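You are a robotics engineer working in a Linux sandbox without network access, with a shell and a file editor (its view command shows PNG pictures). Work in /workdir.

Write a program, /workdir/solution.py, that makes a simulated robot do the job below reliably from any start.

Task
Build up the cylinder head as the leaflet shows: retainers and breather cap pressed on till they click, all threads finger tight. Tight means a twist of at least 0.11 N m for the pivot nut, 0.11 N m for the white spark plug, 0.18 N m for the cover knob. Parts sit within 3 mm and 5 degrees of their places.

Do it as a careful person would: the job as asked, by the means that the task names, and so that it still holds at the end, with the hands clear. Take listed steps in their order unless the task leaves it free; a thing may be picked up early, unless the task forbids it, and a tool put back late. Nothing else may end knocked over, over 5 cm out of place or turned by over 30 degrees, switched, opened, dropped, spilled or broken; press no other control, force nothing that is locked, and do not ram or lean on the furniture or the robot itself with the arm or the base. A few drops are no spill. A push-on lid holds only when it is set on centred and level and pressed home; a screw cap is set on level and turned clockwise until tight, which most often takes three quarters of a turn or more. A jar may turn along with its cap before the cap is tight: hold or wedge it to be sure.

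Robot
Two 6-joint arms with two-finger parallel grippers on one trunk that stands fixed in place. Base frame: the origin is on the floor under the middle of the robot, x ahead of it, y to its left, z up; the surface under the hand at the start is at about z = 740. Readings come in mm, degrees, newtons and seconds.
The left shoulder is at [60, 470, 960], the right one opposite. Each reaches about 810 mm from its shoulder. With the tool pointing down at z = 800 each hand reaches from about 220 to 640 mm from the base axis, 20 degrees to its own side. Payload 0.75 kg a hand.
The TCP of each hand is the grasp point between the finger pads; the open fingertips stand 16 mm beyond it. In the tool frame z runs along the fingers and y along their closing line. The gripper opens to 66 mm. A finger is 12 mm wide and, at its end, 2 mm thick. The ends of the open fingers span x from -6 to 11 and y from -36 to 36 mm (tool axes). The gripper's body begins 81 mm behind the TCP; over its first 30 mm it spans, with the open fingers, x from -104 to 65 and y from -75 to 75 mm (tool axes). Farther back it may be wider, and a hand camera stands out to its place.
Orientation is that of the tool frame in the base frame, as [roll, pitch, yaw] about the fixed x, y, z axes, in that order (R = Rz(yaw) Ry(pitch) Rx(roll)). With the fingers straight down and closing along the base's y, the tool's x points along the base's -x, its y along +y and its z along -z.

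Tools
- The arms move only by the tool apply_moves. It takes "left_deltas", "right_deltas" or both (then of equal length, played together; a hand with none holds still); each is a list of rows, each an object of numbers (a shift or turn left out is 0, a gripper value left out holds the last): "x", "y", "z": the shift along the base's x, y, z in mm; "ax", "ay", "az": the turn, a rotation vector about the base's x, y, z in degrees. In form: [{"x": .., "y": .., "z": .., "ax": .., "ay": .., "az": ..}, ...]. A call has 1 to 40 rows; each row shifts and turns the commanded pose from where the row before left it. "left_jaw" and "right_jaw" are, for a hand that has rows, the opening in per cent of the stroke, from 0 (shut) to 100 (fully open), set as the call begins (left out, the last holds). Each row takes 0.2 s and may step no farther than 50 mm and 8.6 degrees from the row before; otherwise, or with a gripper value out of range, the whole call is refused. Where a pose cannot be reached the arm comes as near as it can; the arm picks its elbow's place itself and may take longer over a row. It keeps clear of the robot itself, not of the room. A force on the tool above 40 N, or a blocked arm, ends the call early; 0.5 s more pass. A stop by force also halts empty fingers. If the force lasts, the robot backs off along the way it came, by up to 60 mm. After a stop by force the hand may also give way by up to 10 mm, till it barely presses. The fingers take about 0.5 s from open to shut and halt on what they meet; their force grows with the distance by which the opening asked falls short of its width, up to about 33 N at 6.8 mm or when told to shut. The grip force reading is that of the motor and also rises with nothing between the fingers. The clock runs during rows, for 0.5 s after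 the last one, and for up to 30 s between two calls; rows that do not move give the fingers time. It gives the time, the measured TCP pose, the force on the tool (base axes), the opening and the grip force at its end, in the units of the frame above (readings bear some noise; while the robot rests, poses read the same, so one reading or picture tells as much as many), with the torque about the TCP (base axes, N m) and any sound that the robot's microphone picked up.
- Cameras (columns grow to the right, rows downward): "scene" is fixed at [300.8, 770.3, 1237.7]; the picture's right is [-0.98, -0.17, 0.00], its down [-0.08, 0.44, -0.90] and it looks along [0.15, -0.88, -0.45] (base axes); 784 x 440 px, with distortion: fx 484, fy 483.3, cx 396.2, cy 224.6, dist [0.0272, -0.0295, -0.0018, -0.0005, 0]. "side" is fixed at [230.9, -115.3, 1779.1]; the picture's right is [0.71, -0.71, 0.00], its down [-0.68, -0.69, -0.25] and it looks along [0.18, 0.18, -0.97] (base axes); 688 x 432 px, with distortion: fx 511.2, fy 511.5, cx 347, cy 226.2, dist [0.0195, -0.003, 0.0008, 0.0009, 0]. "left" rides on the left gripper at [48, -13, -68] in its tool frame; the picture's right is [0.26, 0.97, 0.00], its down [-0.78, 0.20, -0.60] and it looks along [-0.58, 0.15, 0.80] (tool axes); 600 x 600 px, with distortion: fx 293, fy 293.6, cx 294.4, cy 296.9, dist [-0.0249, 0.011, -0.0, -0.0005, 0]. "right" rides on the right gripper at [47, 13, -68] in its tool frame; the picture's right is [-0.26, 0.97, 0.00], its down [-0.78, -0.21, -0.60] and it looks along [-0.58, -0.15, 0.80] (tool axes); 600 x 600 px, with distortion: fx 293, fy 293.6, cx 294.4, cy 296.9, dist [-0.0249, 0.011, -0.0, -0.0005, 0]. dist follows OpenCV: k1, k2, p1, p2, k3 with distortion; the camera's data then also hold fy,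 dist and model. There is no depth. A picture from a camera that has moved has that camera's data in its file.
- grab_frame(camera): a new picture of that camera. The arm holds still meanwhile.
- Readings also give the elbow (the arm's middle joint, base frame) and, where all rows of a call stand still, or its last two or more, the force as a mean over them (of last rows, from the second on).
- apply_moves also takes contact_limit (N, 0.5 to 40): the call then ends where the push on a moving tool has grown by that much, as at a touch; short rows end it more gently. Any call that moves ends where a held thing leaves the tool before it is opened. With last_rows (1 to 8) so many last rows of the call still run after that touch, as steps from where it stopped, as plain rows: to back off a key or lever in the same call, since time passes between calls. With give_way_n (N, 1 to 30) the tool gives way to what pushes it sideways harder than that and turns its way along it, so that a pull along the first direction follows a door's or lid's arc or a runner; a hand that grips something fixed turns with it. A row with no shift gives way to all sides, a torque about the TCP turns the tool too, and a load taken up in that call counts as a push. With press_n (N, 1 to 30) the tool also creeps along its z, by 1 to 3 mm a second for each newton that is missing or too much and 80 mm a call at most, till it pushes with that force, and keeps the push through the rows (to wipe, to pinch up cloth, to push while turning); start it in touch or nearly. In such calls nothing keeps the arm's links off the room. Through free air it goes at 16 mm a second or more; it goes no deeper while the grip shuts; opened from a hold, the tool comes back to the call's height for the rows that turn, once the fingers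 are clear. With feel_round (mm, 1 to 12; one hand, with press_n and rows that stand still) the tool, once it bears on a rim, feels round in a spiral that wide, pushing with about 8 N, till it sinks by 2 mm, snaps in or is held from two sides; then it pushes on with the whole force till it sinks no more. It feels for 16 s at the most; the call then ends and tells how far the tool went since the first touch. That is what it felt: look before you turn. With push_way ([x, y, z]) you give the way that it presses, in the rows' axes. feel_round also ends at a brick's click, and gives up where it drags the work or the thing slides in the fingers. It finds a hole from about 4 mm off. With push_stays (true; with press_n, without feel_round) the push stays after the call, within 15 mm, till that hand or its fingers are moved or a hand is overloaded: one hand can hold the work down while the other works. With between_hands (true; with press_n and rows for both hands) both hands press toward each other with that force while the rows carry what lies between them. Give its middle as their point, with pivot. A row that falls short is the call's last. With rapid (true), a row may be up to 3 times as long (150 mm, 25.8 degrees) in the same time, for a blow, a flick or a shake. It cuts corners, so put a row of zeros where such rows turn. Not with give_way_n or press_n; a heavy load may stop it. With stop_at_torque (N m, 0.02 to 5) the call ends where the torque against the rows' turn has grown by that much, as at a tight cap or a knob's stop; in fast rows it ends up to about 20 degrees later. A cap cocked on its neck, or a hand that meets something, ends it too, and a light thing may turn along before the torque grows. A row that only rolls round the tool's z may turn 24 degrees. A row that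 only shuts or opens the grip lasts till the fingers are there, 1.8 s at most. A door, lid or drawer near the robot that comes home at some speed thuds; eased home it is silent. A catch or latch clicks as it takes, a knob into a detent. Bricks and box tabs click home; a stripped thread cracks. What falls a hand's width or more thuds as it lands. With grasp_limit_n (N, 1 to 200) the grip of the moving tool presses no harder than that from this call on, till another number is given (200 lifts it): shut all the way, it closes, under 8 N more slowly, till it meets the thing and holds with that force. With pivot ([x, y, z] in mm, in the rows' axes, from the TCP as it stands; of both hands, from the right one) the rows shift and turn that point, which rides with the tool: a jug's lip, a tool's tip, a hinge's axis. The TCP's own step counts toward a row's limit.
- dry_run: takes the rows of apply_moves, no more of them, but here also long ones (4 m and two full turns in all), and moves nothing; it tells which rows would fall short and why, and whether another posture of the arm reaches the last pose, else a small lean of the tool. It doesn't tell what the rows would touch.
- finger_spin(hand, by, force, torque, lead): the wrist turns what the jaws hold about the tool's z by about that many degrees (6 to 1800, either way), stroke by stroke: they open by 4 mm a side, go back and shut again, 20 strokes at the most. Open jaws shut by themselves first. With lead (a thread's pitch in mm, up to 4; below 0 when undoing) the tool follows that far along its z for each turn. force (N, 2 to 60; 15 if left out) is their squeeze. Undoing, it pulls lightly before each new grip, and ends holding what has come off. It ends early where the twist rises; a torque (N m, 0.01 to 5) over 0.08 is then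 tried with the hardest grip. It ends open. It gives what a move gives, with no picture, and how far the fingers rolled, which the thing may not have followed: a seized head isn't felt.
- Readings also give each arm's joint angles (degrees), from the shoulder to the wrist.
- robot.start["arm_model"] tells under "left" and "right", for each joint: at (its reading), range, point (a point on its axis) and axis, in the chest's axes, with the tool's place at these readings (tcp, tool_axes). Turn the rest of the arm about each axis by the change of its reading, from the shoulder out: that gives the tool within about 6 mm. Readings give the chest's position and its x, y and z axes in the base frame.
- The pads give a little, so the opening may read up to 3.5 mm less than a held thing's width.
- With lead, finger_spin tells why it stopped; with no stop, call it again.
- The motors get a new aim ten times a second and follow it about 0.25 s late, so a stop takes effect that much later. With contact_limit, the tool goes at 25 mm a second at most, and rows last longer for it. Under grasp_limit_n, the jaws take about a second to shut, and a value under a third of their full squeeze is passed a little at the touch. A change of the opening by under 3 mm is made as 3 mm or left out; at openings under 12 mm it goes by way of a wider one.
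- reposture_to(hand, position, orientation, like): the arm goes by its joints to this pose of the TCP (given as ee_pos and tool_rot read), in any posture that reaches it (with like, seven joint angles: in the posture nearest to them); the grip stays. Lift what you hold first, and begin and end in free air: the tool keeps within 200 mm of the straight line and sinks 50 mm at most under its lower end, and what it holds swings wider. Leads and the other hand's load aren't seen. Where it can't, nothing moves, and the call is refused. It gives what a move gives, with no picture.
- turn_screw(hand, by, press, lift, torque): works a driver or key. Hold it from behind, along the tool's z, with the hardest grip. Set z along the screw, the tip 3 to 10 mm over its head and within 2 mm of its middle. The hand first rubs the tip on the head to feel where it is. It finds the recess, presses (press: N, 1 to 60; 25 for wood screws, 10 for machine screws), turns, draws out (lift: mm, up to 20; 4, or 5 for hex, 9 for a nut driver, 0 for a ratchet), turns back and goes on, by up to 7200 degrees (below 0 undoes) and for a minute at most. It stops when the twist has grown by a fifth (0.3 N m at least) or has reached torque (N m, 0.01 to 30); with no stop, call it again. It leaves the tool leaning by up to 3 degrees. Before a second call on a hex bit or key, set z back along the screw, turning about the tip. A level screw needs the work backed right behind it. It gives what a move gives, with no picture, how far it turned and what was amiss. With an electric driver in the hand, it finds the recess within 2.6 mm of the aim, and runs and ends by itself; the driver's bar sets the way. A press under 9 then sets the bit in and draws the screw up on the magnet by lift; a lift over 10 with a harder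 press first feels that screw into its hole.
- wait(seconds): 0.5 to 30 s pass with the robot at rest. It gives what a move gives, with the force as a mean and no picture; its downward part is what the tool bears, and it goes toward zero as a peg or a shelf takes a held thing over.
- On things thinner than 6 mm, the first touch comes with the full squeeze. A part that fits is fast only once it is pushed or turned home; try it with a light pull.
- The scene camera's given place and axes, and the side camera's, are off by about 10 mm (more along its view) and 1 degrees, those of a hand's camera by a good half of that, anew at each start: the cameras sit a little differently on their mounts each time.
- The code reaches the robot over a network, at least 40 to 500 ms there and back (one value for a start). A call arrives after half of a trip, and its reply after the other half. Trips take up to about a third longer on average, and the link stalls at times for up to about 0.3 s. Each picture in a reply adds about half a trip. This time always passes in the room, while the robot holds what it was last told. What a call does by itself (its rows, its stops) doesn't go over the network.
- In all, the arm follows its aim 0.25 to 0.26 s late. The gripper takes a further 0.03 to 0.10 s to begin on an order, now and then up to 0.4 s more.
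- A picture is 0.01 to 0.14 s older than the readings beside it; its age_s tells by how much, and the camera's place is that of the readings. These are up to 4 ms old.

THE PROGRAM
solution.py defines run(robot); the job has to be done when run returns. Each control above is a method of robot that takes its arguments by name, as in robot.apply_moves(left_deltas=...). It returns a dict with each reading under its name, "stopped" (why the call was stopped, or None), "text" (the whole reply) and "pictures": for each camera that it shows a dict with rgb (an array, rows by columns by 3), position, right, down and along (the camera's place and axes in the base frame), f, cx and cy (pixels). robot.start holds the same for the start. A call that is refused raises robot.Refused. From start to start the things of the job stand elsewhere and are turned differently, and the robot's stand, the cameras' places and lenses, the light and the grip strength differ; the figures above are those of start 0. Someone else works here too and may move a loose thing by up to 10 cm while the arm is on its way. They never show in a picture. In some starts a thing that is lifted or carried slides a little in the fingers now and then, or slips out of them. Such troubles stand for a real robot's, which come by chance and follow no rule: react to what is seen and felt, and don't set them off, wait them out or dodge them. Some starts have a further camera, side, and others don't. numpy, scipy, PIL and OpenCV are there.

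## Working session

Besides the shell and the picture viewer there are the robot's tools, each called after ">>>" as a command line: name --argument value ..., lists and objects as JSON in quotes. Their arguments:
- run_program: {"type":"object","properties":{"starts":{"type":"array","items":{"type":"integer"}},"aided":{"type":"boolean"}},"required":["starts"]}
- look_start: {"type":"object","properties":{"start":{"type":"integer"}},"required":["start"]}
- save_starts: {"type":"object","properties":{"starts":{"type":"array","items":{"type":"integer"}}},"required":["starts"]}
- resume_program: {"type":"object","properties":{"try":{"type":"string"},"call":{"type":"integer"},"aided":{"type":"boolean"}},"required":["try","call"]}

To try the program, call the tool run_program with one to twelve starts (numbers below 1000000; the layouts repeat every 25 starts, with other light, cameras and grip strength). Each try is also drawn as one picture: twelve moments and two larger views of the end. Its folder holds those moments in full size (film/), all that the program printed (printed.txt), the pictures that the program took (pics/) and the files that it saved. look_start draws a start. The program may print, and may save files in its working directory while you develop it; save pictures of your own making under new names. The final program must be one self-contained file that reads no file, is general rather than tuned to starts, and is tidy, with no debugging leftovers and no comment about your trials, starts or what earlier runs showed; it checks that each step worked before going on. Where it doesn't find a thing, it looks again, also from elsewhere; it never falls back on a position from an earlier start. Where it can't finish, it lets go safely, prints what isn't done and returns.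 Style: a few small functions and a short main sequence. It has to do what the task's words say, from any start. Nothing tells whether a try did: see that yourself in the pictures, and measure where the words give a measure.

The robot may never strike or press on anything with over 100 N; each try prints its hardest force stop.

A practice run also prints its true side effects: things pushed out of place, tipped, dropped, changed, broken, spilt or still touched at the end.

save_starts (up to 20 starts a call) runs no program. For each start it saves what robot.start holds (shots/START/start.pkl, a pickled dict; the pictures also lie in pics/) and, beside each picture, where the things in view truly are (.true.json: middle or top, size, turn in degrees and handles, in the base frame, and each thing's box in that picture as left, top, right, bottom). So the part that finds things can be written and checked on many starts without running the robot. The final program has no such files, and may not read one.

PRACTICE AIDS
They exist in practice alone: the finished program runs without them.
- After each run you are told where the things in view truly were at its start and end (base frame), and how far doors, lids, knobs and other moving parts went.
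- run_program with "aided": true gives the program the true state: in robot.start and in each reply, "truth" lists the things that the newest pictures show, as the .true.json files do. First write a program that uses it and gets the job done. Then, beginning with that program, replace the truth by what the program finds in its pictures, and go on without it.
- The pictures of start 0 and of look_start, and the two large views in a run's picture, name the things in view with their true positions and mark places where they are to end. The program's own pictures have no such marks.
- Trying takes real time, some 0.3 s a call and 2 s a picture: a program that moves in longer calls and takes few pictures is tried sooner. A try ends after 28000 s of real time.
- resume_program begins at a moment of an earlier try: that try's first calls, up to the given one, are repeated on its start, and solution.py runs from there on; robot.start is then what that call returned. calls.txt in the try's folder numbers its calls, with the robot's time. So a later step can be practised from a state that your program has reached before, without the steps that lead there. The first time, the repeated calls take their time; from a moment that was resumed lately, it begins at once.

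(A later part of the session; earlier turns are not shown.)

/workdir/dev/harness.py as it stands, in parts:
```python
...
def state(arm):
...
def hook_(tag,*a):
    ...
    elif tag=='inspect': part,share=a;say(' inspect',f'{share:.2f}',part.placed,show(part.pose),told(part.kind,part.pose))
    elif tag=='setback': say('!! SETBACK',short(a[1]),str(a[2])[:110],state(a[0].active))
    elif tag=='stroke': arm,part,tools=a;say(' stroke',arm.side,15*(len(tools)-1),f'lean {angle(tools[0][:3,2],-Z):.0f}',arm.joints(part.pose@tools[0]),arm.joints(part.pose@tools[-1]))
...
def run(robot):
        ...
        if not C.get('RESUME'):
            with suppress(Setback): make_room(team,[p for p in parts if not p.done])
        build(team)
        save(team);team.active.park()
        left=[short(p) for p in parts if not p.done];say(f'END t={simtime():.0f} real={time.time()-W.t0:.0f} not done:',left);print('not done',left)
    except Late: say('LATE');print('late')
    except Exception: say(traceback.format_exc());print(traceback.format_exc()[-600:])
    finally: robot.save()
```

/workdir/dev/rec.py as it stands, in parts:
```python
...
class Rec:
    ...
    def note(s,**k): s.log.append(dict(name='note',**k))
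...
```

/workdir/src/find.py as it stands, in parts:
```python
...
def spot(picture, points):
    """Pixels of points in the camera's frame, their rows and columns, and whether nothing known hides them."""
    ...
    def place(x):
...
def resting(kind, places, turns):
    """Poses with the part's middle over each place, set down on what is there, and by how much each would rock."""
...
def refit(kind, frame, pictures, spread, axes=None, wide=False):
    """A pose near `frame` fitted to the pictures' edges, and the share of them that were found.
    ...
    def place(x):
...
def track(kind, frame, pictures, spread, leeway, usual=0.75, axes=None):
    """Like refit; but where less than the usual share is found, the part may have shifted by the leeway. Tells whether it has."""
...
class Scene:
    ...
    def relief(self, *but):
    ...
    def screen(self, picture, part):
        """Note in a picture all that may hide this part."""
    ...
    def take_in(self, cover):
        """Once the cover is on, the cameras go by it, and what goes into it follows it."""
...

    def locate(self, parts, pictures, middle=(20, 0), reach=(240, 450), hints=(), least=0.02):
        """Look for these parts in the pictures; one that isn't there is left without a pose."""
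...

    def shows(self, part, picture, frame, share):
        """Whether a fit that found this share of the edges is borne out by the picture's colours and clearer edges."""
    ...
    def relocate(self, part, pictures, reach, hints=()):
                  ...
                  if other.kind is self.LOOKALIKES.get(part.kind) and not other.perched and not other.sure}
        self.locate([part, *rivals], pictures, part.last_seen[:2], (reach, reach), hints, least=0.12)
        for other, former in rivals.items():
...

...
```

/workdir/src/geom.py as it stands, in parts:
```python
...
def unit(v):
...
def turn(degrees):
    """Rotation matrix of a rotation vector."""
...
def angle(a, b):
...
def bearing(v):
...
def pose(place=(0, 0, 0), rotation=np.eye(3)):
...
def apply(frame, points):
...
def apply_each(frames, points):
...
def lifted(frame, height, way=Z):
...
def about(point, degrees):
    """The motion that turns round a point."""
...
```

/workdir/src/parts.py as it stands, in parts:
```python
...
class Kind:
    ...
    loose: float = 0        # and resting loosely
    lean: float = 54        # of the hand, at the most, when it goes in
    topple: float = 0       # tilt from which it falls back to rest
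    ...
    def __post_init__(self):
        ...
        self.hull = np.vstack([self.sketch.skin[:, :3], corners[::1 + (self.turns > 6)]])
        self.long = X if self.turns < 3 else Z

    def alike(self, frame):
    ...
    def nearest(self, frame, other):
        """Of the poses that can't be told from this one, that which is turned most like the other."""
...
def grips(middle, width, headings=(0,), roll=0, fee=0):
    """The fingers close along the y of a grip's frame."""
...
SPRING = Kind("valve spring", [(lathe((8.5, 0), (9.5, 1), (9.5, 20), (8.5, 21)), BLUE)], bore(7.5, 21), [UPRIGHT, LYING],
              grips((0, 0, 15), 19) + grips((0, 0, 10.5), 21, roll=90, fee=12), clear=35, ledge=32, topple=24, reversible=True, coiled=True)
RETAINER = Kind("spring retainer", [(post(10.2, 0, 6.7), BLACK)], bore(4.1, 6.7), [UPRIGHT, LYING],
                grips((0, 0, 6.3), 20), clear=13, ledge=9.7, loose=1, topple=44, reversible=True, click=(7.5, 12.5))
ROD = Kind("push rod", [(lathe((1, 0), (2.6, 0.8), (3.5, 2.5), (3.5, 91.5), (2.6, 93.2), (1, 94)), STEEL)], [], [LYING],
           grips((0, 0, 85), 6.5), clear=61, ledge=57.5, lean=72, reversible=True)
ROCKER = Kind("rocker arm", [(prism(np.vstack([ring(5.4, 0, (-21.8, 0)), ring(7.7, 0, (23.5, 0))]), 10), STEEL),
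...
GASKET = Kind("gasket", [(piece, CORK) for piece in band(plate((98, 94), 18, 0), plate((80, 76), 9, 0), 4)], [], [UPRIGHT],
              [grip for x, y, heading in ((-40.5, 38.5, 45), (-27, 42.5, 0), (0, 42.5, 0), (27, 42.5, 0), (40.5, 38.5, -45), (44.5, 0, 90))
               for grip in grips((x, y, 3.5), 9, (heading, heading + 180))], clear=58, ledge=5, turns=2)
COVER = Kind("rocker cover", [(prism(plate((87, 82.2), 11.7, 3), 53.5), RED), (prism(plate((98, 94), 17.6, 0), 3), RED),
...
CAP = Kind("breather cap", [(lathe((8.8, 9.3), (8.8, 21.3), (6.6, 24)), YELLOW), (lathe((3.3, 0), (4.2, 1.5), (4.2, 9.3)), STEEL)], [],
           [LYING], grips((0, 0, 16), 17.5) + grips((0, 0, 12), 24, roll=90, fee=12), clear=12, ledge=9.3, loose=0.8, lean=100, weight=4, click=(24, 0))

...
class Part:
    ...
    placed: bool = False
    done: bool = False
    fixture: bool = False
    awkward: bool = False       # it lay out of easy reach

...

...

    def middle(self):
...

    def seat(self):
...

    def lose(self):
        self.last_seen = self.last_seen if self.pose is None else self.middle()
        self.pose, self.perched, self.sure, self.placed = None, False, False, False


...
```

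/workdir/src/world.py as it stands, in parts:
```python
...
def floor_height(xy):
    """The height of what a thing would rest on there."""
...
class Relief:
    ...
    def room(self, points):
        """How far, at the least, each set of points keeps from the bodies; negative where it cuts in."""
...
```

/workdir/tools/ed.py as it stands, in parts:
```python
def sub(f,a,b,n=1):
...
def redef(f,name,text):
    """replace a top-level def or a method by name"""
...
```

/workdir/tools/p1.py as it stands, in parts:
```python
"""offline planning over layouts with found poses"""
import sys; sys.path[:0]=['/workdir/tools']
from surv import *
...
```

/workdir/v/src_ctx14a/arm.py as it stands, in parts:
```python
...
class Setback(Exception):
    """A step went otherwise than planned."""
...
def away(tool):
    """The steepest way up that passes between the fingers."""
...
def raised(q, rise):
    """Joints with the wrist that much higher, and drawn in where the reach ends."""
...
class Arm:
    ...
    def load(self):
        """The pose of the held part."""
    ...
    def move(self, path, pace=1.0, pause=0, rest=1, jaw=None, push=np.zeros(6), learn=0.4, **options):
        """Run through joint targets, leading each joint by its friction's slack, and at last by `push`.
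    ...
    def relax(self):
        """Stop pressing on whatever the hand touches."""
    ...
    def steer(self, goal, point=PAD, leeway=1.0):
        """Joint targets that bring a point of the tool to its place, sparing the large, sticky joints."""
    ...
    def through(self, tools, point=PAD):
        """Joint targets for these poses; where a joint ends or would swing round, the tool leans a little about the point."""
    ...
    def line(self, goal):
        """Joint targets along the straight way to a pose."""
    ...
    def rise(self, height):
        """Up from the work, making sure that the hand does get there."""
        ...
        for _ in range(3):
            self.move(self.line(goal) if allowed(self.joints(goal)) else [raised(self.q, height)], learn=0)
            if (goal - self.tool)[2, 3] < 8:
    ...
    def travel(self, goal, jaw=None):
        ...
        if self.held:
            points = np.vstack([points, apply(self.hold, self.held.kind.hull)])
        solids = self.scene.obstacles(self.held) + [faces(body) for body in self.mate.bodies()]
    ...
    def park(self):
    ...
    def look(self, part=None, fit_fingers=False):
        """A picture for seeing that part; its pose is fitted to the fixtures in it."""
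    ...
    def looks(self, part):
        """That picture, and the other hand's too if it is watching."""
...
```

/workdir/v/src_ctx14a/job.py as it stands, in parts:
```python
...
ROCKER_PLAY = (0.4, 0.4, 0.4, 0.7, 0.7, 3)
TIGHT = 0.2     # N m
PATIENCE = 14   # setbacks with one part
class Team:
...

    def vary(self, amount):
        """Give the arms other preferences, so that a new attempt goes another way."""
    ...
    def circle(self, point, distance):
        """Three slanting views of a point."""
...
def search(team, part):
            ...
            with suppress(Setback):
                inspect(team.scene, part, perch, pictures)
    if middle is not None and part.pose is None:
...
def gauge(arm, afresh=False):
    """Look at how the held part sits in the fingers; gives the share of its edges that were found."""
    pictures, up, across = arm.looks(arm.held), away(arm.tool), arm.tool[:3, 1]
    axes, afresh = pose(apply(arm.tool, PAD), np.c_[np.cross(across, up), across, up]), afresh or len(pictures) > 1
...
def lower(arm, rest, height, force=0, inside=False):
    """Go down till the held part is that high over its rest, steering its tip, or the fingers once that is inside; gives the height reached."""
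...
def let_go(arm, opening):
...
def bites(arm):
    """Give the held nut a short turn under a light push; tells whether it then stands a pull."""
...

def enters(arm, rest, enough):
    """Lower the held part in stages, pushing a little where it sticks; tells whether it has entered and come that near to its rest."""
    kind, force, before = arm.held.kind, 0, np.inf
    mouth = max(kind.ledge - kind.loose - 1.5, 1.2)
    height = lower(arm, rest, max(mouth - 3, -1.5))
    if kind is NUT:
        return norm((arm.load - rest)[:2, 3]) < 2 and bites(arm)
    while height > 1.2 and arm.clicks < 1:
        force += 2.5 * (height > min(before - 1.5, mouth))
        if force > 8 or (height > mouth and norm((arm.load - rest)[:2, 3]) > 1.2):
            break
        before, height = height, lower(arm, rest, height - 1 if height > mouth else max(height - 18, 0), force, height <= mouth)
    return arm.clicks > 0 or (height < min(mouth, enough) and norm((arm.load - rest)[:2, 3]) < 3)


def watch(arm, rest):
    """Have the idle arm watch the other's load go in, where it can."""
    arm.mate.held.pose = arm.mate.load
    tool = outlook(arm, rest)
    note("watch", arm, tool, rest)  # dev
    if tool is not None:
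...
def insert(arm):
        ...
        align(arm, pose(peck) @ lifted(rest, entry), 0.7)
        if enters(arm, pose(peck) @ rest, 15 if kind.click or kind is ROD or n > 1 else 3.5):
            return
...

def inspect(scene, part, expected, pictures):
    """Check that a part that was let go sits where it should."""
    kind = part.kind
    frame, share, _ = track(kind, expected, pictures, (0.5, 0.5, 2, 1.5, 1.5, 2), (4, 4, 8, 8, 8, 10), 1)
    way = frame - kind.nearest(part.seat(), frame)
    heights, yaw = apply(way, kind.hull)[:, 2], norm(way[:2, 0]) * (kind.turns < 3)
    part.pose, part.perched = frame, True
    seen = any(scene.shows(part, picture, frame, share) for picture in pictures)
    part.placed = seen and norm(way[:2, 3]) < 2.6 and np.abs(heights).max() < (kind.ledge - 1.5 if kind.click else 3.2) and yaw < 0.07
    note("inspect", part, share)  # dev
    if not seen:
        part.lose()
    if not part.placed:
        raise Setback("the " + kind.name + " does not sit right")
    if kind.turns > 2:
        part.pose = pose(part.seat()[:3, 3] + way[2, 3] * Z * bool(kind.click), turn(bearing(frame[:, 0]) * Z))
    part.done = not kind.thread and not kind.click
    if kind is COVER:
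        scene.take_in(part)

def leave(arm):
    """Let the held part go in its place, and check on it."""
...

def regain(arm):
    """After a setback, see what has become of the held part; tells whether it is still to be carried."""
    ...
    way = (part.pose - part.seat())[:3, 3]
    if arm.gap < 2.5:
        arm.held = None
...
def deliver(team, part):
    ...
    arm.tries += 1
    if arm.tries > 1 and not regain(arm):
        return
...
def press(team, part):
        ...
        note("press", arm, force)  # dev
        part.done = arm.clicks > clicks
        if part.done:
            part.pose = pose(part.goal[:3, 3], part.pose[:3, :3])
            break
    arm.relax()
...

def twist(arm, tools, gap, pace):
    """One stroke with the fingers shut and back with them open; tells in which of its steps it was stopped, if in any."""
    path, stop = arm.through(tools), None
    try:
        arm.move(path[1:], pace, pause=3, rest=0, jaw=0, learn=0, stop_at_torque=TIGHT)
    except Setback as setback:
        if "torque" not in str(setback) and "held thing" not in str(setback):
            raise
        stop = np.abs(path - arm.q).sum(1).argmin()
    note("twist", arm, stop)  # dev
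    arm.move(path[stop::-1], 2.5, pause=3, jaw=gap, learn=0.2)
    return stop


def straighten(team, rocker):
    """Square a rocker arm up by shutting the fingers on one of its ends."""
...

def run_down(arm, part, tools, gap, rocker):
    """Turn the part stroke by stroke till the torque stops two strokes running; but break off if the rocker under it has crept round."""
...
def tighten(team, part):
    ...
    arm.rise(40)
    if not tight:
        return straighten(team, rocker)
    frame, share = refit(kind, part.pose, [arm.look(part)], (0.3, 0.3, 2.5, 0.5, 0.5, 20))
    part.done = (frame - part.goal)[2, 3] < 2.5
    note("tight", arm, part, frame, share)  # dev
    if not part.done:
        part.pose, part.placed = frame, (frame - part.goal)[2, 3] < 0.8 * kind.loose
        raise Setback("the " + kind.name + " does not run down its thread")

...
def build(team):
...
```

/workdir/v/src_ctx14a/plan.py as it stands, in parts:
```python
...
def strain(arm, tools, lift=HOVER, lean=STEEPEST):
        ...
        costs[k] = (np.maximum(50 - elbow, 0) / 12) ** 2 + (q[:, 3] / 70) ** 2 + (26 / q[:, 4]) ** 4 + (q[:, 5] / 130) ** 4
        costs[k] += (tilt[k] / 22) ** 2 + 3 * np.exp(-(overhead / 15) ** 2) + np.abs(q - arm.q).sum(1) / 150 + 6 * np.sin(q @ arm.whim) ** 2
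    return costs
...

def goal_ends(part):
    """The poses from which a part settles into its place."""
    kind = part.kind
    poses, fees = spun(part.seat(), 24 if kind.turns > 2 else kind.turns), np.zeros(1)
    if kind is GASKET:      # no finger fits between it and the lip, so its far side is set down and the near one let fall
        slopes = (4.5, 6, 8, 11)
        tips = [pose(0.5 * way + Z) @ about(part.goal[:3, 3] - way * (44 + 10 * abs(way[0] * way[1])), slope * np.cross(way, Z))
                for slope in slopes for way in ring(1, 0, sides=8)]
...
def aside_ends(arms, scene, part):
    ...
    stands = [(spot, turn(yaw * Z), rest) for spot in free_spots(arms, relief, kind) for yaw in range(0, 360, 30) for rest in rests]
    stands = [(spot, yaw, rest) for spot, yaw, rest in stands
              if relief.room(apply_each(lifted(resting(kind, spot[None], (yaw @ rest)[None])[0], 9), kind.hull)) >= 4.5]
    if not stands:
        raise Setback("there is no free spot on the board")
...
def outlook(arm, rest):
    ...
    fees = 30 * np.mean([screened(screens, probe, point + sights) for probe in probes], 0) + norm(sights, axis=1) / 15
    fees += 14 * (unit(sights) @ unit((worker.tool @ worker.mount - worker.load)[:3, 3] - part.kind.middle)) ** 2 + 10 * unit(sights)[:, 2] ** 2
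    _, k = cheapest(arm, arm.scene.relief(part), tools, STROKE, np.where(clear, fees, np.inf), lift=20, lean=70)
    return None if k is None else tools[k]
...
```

View /workdir/v/a.png

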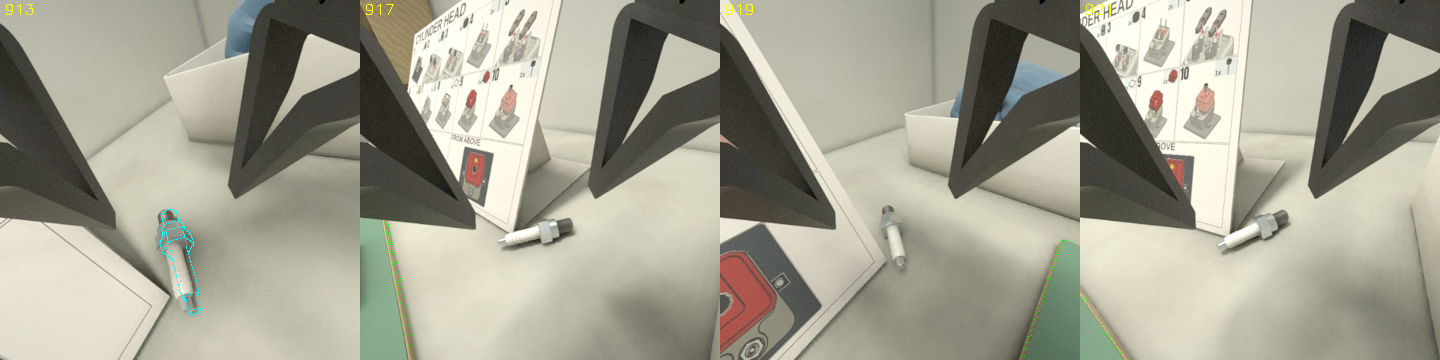

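```bash
cd /workdir; cat > /tmp/e4.py <<'EOF'
import sys; sys.path[:0]=['/workdir/tools']
from ed import *
sub('find','''(reach, reach), hints, least=0.12)''','''(reach, reach), hints, least=0.12 if floor_height(part.last_seen) >= 0 else 0.07)''')
sub('find','reach=(240, 450)','reach=(255, 450)')
# B
sub('parts','''              [grip for x, y, heading in ((-40.5, 38.5, 45), (-27, 42.5, 0), (0, 42.5, 0), (27, 42.5, 0), (40.5, 38.5, -45), (44.5, 0, 90))
               for grip in grips((x, y, 3.5), 9, (heading, heading + 180))], clear=58''','''              grips((44.5, 0, 3.5), 9, (90, 270)), clear=58''')
redef('plan','goal_ends','''def goal_ends(part):
    """The poses from which a part settles into its place."""
    kind = part.kind
    poses = spun(part.seat(), 24 if kind.turns > 2 else kind.turns)
    if kind is GASKET:      # no finger fits between it and the lip, so its far side is set down and the near one let fall
        poses = poses @ pose(Z - 0.5 * X) @ about(-44 * X, -11 * Y)
    return Ends(poses, np.zeros(1), kind.clear + 15 - kind.loose, kind.lean, True, kind is NUT)''')
sub('plan','''    stands = [(spot, yaw, rest) for spot, yaw, rest in stands
              if relief.room(apply_each(lifted(resting(kind, spot[None], (yaw @ rest)[None])[0], 9), kind.hull)) >= 4.5]
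''','''    hulls = [apply(resting(kind, spot[None], (yaw @ rest)[None])[0][0], kind.hull) for spot, yaw, rest in stands]
    stands = [stand for stand, hull in zip(stands, hulls) if hull[:, 2].min() < 1 and relief.room(hull + 9 * Z) >= 4.5]
''')
# C
sub('arm','''[raised(self.q, height)], learn=0)''','''[raised(self.q, height)], learn=0.6)''')
sub('arm','''apply(self.hold, self.held.kind.hull)])''','''apply(self.hold, np.vstack([self.held.kind.hull, self.held.kind.hull[::4] * Z]))])''')
sub('job','''    with suppress(Setback):
        arm.relax()
        if not arm.held''','''    arm.bias = np.zeros(6)
    with suppress(Setback):
        arm.relax()
        if not arm.held''')
# D, E
sub('job','''    pictures, up, across = arm.looks(arm.held)''','''    if arm.gap < EMPTY:
        raise Setback("the " + arm.held.kind.name + " has left the fingers")
    pictures, up, across = arm.looks(arm.held)''')
sub('job','''    if arm.gap < 2.5:''','''    if arm.gap < EMPTY:''')
sub('job','''TIGHT = 0.2 ''','''EMPTY = 2.5     # mm between the fingers
TIGHT = 0.2 ''')
redef('job','take','''def descend(arm, part, grasp):
    """Steer the open fingers down round the part, and up again where they land on it; gives the pose that they aim at."""
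    tool, height = part.pose @ grasp.tool, 18
    arm.move(arm.line(lifted(tool, height, away(tool))), jaw=grasp.gap)
    for patience in np.linspace(0.8, 2.2, 8):
        part.pose, share = refit(part.kind, part.pose, [arm.look(part)], (1.5, 1.5, 0.1, 1, 1, 3))
        tool = part.pose @ grasp.tool
        miss = apply(lifted(tool, height, away(tool)) - arm.tool, PAD)
        note("near", part, share, miss)  # dev
        if share < 0.3:
            raise Setback("the " + part.kind.name + " is not under the hand")
        if not height and max(norm(miss[:2]) / 1.6, abs(miss[2]) / 1.3) < patience:
            return tool
        astray = norm(miss[:2]) > max(patience, 1) * (grasp.gap - grasp.width) / 4
        height = astray * (height or 10 * (miss[2] < -3))
        arm.move([arm.steer(lifted(tool, height, away(tool)))])
    raise Setback("the fingers do not get round the " + part.kind.name)


def take(part, plan):
    arm, grasp, part.pose = plan.arm, plan.grasp, plan.start
    tool = descend(arm, part, grasp)
    arm.grip(0)
    if not max(grasp.width - 4.5, EMPTY) < arm.gap < span(part.kind, grasp.hold[None], 2)[0] - 1:
        part.sure = False
        raise Setback("the fingers did not close on the " + part.kind.name)
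    arm.grasp = arm.hold = pose((inv(arm.tool) @ tool)[:3, 3] * (1, 0, 1)) @ inv(grasp.hold)
    arm.held, arm.share, arm.ends, arm.tries, arm.clicks = part, 0.75, plan.ends, 1, 0
    clearance, part.perched, part.sure = max(40, part.kind.clear * part.perched), False, False
    arm.rise(clearance)
    if gauge(arm, afresh=True) < 0.35:
        raise Setback("the " + part.kind.name + " does not show in the fingers")
    arm.tries = 0''')
# F
sub('parts','''    lean: float = 54 ''','''    drop: float = 3.3       # how far from that rest it may seem, and yet be in
    lean: float = 54 ''')
sub('parts','clear=35, ledge=32,','clear=35, ledge=32, drop=7,')
sub('parts','ledge=9.7, loose=1,','ledge=9.7, loose=1, drop=8,')
sub('parts','ledge=57.5,','ledge=57.5, drop=5,')
sub('parts','ledge=9.3, loose=0.8,','ledge=9.3, loose=0.8, drop=7.8,')
sub('parts','''    done: bool = False
''','''    snug: bool = False          # the torque stopped its last turn
    done: bool = False
''')
sub('parts','''        self.pose, self.perched, self.sure, self.placed = None, False, False, False''','''        self.pose, self.perched, self.sure, self.placed, self.snug = None, False, False, False, False''')
redef('job','enters','''def enters(arm, rest, enough):
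    """Lower the held part in stages, pushing a little where it sticks; tells whether it has entered and come that near to its rest."""
    kind, force, before = arm.held.kind, 0, np.inf
    mouth = max(kind.ledge - kind.loose - 1.5, 1.2)
    height = lower(arm, rest, max(mouth - 3, -1.5))
    if kind is NUT:
        return norm((arm.load - rest)[:2, 3]) < 2 and bites(arm)
    while height > 1.2 and arm.clicks < 1 and angle(arm.load[:3, 2], rest[:3, 2]) < 15:
        stuck = height > min(before - 1.5, mouth)
        force += 2.5 * stuck
        if force > 8 or (norm((arm.load - rest)[:2, 3]) > 1.2 if height > mouth else stuck and height < 0.7 * kind.drop):
            break
        before, height = height, lower(arm, rest, height - 1 if height > mouth else max(height - 18, 0), force, height <= mouth)
    return arm.clicks > 0 or (height < min(mouth, enough) and norm((arm.load - rest)[:2, 3]) < 3 + 3 * kind.slender)''')
sub('parts','''        self.long = X if self.turns < 3 else Z
''','''        self.long, self.slender = X if self.turns < 3 else Z, self.turns > 2 and self.size > 60
''')
sub('job','15 if kind.click or kind is ROD or n > 1 else 3.5','15 if kind.drop > 4 or n > 1 else 3.5')
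sub('job','''    tool = outlook(arm, rest)
''','''    tool = None if arm.mate.held.kind.coiled else outlook(arm, rest)
''')
sub('job','''load go in, where it can."""''','''load go in, where it can; coils show too poorly from the side."""''')
redef('job','inspect','''def inspect(scene, part, expected, pictures):
    """See whether a part that was let go sits where it should."""
    kind = part.kind
    for picture in pictures:
        scene.screen(picture, part)
    frame, share, _ = track(kind, expected, pictures, (0.5, 0.5, 2, 1.5, 1.5, 2), (4, 4, 8, 8, 8, 10), 1)
    way = frame - kind.nearest(part.seat(), frame)
    off = norm(apply(way, min(kind.ledge, 2 * kind.middle[2]) * Z)[:2])
    square = off < 4 if kind.turns > 2 else off < 2.6 and norm(way[:2, 0]) < 0.07
    part.pose, part.perched, part.placed = frame, True, square and np.abs(apply(way, kind.hull)[:, 2]).max() < kind.drop
    note("inspect", part, share)  # dev
    if not any(scene.shows(part, picture, frame, share) for picture in pictures):
        part.lose()
    if part.placed and kind.turns > 2:
        part.pose = pose(part.seat()[:3, 3] + way[2, 3] * Z * bool(kind.click), turn(bearing(frame[:, 0]) * Z))
    part.done = part.placed and not kind.thread and not kind.click
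    if part.placed and kind is COVER:
        scene.take_in(part)''')
redef('job','leave','''def leave(team, arm):
    """Let the held part go in its place, and check on it; from several sides if it seems to sit wrong."""
    part, expected = arm.held, pose(arm.held.seat()[:3, 3], turn(bearing(arm.load[:, 0]) * Z))
    let_go(arm, 6)
    if part.kind.click and arm.clicks > 0:
        return part.click_in()
    inspect(team.scene, part, expected, arm.looks(part))
    if part.pose is not None and not part.placed and (pictures := team.circle(part.middle(), 170)):
        inspect(team.scene, part, expected, pictures)
    if not part.placed:
        raise Setback("the " + part.kind.name + " does not sit right")''')
sub('parts','''    def lose(self):''','''    def click_in(self):
        self.pose, self.perched, self.placed, self.done = self.goal, True, True, True

    def lose(self):''')
sub('job','''        part.done = arm.clicks > clicks
        if part.done:
            part.pose = pose(part.goal[:3, 3], part.pose[:3, :3])
            break''','''        if arm.clicks > clicks:
            part.click_in()
            break''')
sub('job','''            with suppress(Setback):
                inspect(team.scene, part, perch, pictures)''','''            inspect(team.scene, part, perch, pictures)''')
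sub('job','def regain(arm):','def regain(team, arm):')
sub('job','not regain(arm)','not regain(team, arm)')
sub('job','''        leave(arm)''','''        leave(team, arm)''',0)
# G
sub('plan','''    fees += 14 * (unit(sights) @ unit((worker.tool @ worker.mount - worker.load)[:3, 3] - part.kind.middle)) ** 2 + 10 * unit(sights)[:, 2] ** 2
''','''    eye, level = (worker.tool @ worker.mount - worker.load)[:3, 3] - part.kind.middle, (1, 1, not part.kind.slender)
    fees += (14 + 12 * part.kind.slender) * (unit(sights * level) @ unit(eye * level)) ** 2 + 10 * unit(sights)[:, 2] ** 2
''')
# H
sub('plan','''        costs[k] += (tilt[k] / 22) ** 2 +''','''        costs[k] += 25 * (tools[k, 2, :3] @ arm.mount[:3, 2] > 0.15)    # the camera would see no fixtures
        costs[k] += (tilt[k] / 22) ** 2 +''')
# L
redef('job','twist','''def twist(arm, tools, gap, pace):
    """One stroke with the fingers shut and back with them open; tells in which of its steps the torque stopped it, if in any."""
    path, stop = arm.through(tools), None
    try:
        arm.move(path[1:], pace, pause=3, rest=0, jaw=0, learn=0, stop_at_torque=TIGHT)
    except Setback as setback:
        if "torque" not in str(setback):
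            raise
        stop = np.abs(path - arm.q).sum(1).argmin()
    note("twist", arm, stop)  # dev
    if arm.gap < 8:
        raise Setback("the fingers have slid off")
    arm.move(path[stop::-1], 2.5, pause=3, jaw=gap, learn=0.2)
    return stop''')
redef('job','run_down','''def has_crept(rocker, nut):
    """Whether a rocker has turned along with its nut, which is about to clamp it."""
    return rocker and not nut.snug and 0.2 < (nut.pose - nut.goal)[2, 3] < 2.2 and abs(bearing(rocker.pose[:, 0]) - 0.5) > 2.8


def run_down(arm, part, tools, gap, rocker):
    """Turn the part stroke by stroke, slowly near the end; tells whether the torque has stopped two strokes running."""
    step = part.kind.thread[0] * (len(tools) - 1) / 24
    for _ in range(int(((part.pose - part.goal)[2, 3] + 3) / step) + 3):
        left, snug = (part.pose - part.goal)[2, 3], part.snug
        stop = twist(arm, lifted(part.pose, -min(step, left)) @ tools, gap, 1 if snug or left < 1 else 2.5)
        part.snug = stop is not None
        part.pose = lifted(part.pose, -min(step * (stop / len(tools) if part.snug else 1), left))
        if snug and part.snug and stop < 6:
            with suppress(Setback):
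                arm.move(arm.through(part.pose @ tools[1:4]), pause=3, jaw=0, learn=0)    # a stop springs back a little
            note("snug", arm, part)  # dev
            return True
        arm.cal.loosen(0.3)
        picture = arm.look(rocker)
        if rocker:
            frame, share = refit(ROCKER, rocker.pose, [picture], ROCKER_PLAY)
            rocker.pose = frame if share > 0.55 else rocker.pose
            note("rocker", rocker, bearing(frame[:, 0]), share)  # dev
            if share > 0.55 and has_crept(rocker, part):
                break
    return False''')
sub('job','''    if not tight:
        return straighten(team, rocker)
''','''    if has_crept(rocker, part):
        return straighten(team, rocker)
''')
sub('job','''    part.done = (frame - part.goal)[2, 3] < 2.5
    note("tight", arm, part, frame, share)  # dev
    if not part.done:
        part.pose, part.placed = frame, (frame - part.goal)[2, 3] < 0.8 * kind.loose
        raise Setback("the " + kind.name + " does not run down its thread")''','''    height = (frame - part.goal)[2, 3]
    part.done = tight and height < 2.5
    note("tight", arm, part, frame, share)  # dev
    if height >= 2.5:
        part.pose, part.placed, part.snug = frame, height < 0.8 * kind.loose, False
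    if not part.done:
        raise Setback("the " + kind.name + " is not tight yet")''')
# M
sub('job','''        except Setback as setback:
            print(f"{part.kind.name}: {setback}")''','''        except (Setback, ValueError, RuntimeError) as setback:
            print(f"{part.kind.name}: {setback}")''')
sub('job','''        build(team)
        team.active.park()
    except Setback as setback:
        print(setback)
''','''        build(team)
        team.stand_clear()
    except Setback as setback:
        print(setback)
''')
sub('job','''    def vary(self, amount):''','''    def stand_clear(self):
        for arm in (self.active, self.active.mate):
            with suppress(Setback):
                if not arm.parked:
                    arm.park()

    def vary(self, amount):''')
sub('/workdir/dev/harness.py','team.active.park()','team.stand_clear()')
sub('/workdir/dev/harness.py',"str(a[2])[:110],state(a[0].active))","str(a[2])[:110],state(a[0].active),'' if isinstance(a[2],Setback) else traceback.format_exc())")
EOF
python3 /tmp/e4.py
export OMP_NUM_THREADS=1 OPENBLAS_NUM_THREADS=1
(python3 tools/p1.py 0 1 2 3 4 5 6 7 8 9 10 11 > v/a.txt 2>&1 & python3 tools/p1.py 13 15 16 17 18 19 20 21 22 23 24 > v/b.txt 2>&1; wait); cat v/a.txt v/b.txt
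```

```text
0 [505.   0.] spr:l9/18 spr:r10/18 ret:l12/18 p25 ret: !!no hand can take the spring retainer rod:l18/36 rod:l19/45 arm:l38/27~32 arm:l36/0(-140,103,0)>r25/36~10 nut:l13/27 sl60/24 nut:l17/36 sr60/24 plu:r52/117(-183,46,95)>l27/-72 sr120/24 gas:r123/0(50,-315,0)>r124/0(50,-315,0)>r124/0(50,-315,0)>r124/0(50,-315,0)> cov:r30/-45~10 kno:r17/-54 sr60/36 cap:r50/108(-50,-319,90)>r36/45~10 p41 32s
1 [ 455. -150.] spr:r7/9 spr:r7/9 ret:r16/27 p9 ret:r8/9 p9 rod:r11/27 rod:r15/36 arm:r14/27 arm: !!no hand can take the rocker arm nut:l28/54 sr240/0 nut:l75/-117~10(-155,152,90)>r56/90(17,-230,90)>r33/-54 sr240/0 plu:r27/-72 sr240/0 gas:r18/0d9 cov:r7/9 kno:r14/-54 sr240/0 cap:r30/63 p9 15s
2 [ 455. -200.] spr:r7/9 spr:r7/0 ret:r8/-9 p9 ret:r6/0 p9 rod:r9/18 rod:r11/27 arm:r24/18 arm:r11/0 nut:r16/36 sr240/0 nut:r27/36 sr240/0 plu:r18/-54 sr240/0 gas:r18/0d9 cov:r5/9 kno:r27/-81 sr240/0 cap: !!no hand can take the breather cap 10s
3 [405. 100.] spr:l7/0 spr:l8/0 ret:l8/0 p9 ret:l8/9 p9 rod:l6/0 rod:l6/0 arm:l8/0 arm:l11/27 nut:l6/0 sl240/0 nut:l7/0 sl240/0 plu:r37/-45~20 sl240/0 gas:l19/0d9 cov:r27/9(-140,-5,0)>l6/9 kno:r37/108(-0,-353,82)>r17/45 sl240/0 cap:l87/-81~46 p9 17s
4 [ 505. -150.] spr:r9/18 spr:r7/9 ret:r7/9 p9 ret: !!no hand can take the spring retainer rod:r14/36 rod:r23/54 arm:l43/-10~14(-151,153,0)>r8/9 arm:r26/9 nut:l25/0(-160,155,0)>r8/9 sr120/6 nut:r16/36 sr240/0 plu:r48/-90 sr240/0 gas:r19/0d9 cov:r8/-9 kno:r40/117(-20,-343,82)>r18/-54 sr120/6 cap:r57/27(-20,-287,90)>r30/45 p17 20s
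5 [ 455. -150.] spr:r7/9 spr:r7/0 ret:r6/0 p9 ret:r11/18 p9 rod:r11/27 rod:r15/36 arm:l47/9~10(-92,175,0)>r8/9 arm:r22/0 nut:l29/54 sr240/0 nut:r16/36 sr240/0 plu:r26/-81 sr240/0 gas:r18/0d9 cov:r5/9 kno:r52/-108(49,-262,82)>r18/-54 sr240/0 cap:r60/54~32 p9 14s
6 [ 455. -150.] spr:r7/9 spr:r7/0 ret:r7/0 p9 ret: !!no hand can take the spring retainer rod:r11/27 rod:r15/36 arm:r8/0 arm:r27/18~20 nut:l28/54 sr240/0 nut:l25/0(-110,155,0)>r7/0 sr240/0 plu:r18/-54 sr240/0 gas:r18/0d9 cov:r8/-9 kno:r30/-90 sr240/0 cap:r34/-63 p9 14s
7 [ 455. -100.] spr:r13/18 spr:r7/0 ret:r11/9 p9 ret:r17/36 p9 rod:r14/36 rod:r24/54 arm:l35/0(-150,103,0)>r8/9 arm:r30/-18 nut:l18/36 sr240/0 nut:l25/45 sr240/0 plu:r45/90(-23,-226,95)>r24/-81 sr240/0 gas:r18/0d9 cov:r6/9 kno:r36/-72 sr240/0 cap:r33/-63~10 p17 19s
8 [455. -50.] spr:l11/18 spr:r9/18 ret:r7/9 p17 ret: !!no hand can take the spring retainer rod:l17/36 rod:l19/45 arm:l20/36 arm:l47/54~10(-150,57,35)>r13/9 nut:l14/27 sr120/18 nut:l17/36 sr120/6 plu:r25/-72 sr240/0 gas:r21/9d9 cov:r13/18 kno:r29/-90 sr120/18 cap:r50/-81 p25 12s
9 [455. -50.] spr:r8/9 spr:l20/27 ret:r8/9 p17 ret:l16/27 p9 rod:l17/36 rod:l19/45 arm:l19/36 arm:l28/9(-150,103,0)>r8/9 nut:l14/27 sr120/18 nut:l17/36 sr120/6 plu:r45/90(-183,-56,95)>r25/-54 sr240/0 gas:r21/9d9 cov:r13/18 kno:r19/-54 sr120/18 cap:r29/-63 p25 16s
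10 [455. -50.] spr:r11/27 spr:l17/27 ret:r7/9 p17 ret:l16/27 p9 rod:l17/36 rod:l19/45 arm:r15/18 arm:l27/0(-152,105,0)>r9/9 nut:l14/27 sr120/18 nut:l17/36 sr120/6 plu:r24/-72 sr240/0 gas:r21/9d9 cov:r14/-18 kno:r85/-108~20(20,-267,82)>r19/-63 sr120/18 cap:r45/-36 p25 13s
11 [ 405. -200.] spr:r7/0 spr:r8/0 ret:r7/0 p9 ret:r7/0 p9 rod:r7/9 rod:r9/18 arm:r17/0~10 arm:r8/0 nut:r9/18 sr240/0 nut:r23/45 sr240/0 plu:r30/-72 sr240/0 gas:r18/0d9 cov:r8/-9 kno:r22/-72 sr240/0 cap:r22/-45 p9 9s
13 [455.  50.] spr:l7/0 spr:l8/9 ret:l7/0 p9 ret:l15/9 p17 rod:l9/18 rod:l11/18 arm:l8/9 arm:l13/18 nut:l8/9 sl120/6 nut:l71/135(7,270,90)>l29/45 sl120/18 plu:r49/108(-131,-288,95)>r23/-54 sl240/0 gas:r44/0(-140,-45,0)>l21/9d9 cov:r31/-9(-140,-55,0)>l12/18 kno:l67/-126~10(10,313,82)>l18/-54 sl120/18 cap:r43/54 p25 23s
15 [455. -50.] spr:r8/9 spr:r7/9 ret:l13/18 p17 ret:l16/27 p9 rod:l17/36 rod:l19/45 arm:l21/36 arm:l38/36~10(-151,103,0)>r8/9 nut:l13/27 sr120/18 nut:l17/36 sr120/6 plu:r19/-54 sr240/0 gas:r21/9d9 cov:r11/18 kno: !!no hand can take the cover knob cap:l85/153~10(-170,51,90)>r38/-81 p25 17s
16 [455. -50.] spr:r8/9 spr:r7/9 ret:l49/9~10(-150,95,0)>r8/9 p17 ret:l16/27 p9 rod:l17/36 rod:l19/45 arm:l20/36 arm:l38/54~20 nut:l13/27 sr120/18 nut:l17/36 sr120/6 plu:r44/90(-33,-266,95)>r25/-72 sr240/0 gas:r21/9d9 cov:r13/18 kno:r29/-81 sr120/18 cap:r59/72(10,-287,90)>r29/45 p25 20s
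17 [405. 100.] spr:l7/0 spr:l38/90(71,330,90)>l18/45 ret:l7/0 p9 ret:l8/0 p9 rod:l6/0 rod:l6/0 arm:l8/0 arm:l11/9 nut:l6/0 sl240/0 nut:l7/0 sl240/0 plu:r75/99~32(59,-358,95)>r23/-54 sl240/0 gas:l19/0d9 cov:r27/9(-140,-5,0)>l6/9 kno:r21/-72 sl240/0 cap:r66/135~10(-150,-151,90)>l46/-99(86,295,90)>l26/-72 p9 24s
18 [455.   0.] spr:l8/9 spr:l10/18 ret:l9/9 p17 ret:l59/81~10(-3,293,90)>l18/45 p17 rod:l11/27 rod:l15/36 arm:l13/-18 arm:l62/-171~10(-135,106,46)>l54/63(-146,58,46)>r54/63(-21,-250,46)>r52/63(-21,-250,46)> nut:l10/18 sl120/24 nut:l13/27 sr120/24 plu:r30/-81 sr180/6 gas:r123/0(80,-305,0)>r123/0(80,-305,0)>r123/0(80,-305,0)>r123/0(80,-305,0)> cov:r17/36 kno:l81/108~32(10,363,82)>l17/45 sr60/24 cap:r75/81~20(10,-337,90)>r32/-36 p33 30s
19 [ 455. -250.] spr:r7/0 spr:r7/9 ret:r7/9 p9 ret:r6/0 p9 rod:r7/9 rod:r9/18 arm:r11/0 arm:r88/59~61(-142,206,0)>r8/0 nut:r12/27 sr240/0 nut:r9/18 sr240/0 plu:r44/90(-178,125,95)>r22/-63 sr240/0 gas:r18/0d9 cov:r8/-9 kno:r33/-99 sr240/0 cap:r42/-81 p9 17s
Traceback (most recent call last):
  File "/workdir/tools/p1.py", line 25, in <module>
    plan=choose(arms,S,part);c,j=giving(plan.arm,S.relief(part),plan.ends,plan.grasp.hold,plan.grasp.width);end=plan.ends.poses[j]
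  File "/workdir/src/plan.py", line 187, in choose
    plan = transfer(arms, scene, part, goal_ends(part), grasps(part.kind))
  File "/workdir/src/plan.py", line 175, in transfer
    for cost, start, k in takings(arm, before, part, grasp):
                          ~~~~~~~^^^^^^^^^^^^^^^^^^^^^^^^^^
  File "/workdir/src/plan.py", line 98, in takings
    starts, count = part.kind.alike(part.pose), len(grasp.fee)
                    ~~~~~~~~~~~~~~~^^^^^^^^^^^
  File "/workdir/src/parts.py", line 44, in alike
    ends = [frame, frame @ about(self.middle, 180 * X)][:1 + self.reversible]
                   ~~~~~~^~~~~~~~~~~~~~~~~~~~~~~~~~~~~
ValueError: matmul: Input operand 0 does not have enough dimensions (has 0, gufunc core with signature (n?,k),(k,m?)->(n?,m?) requires 1)
```

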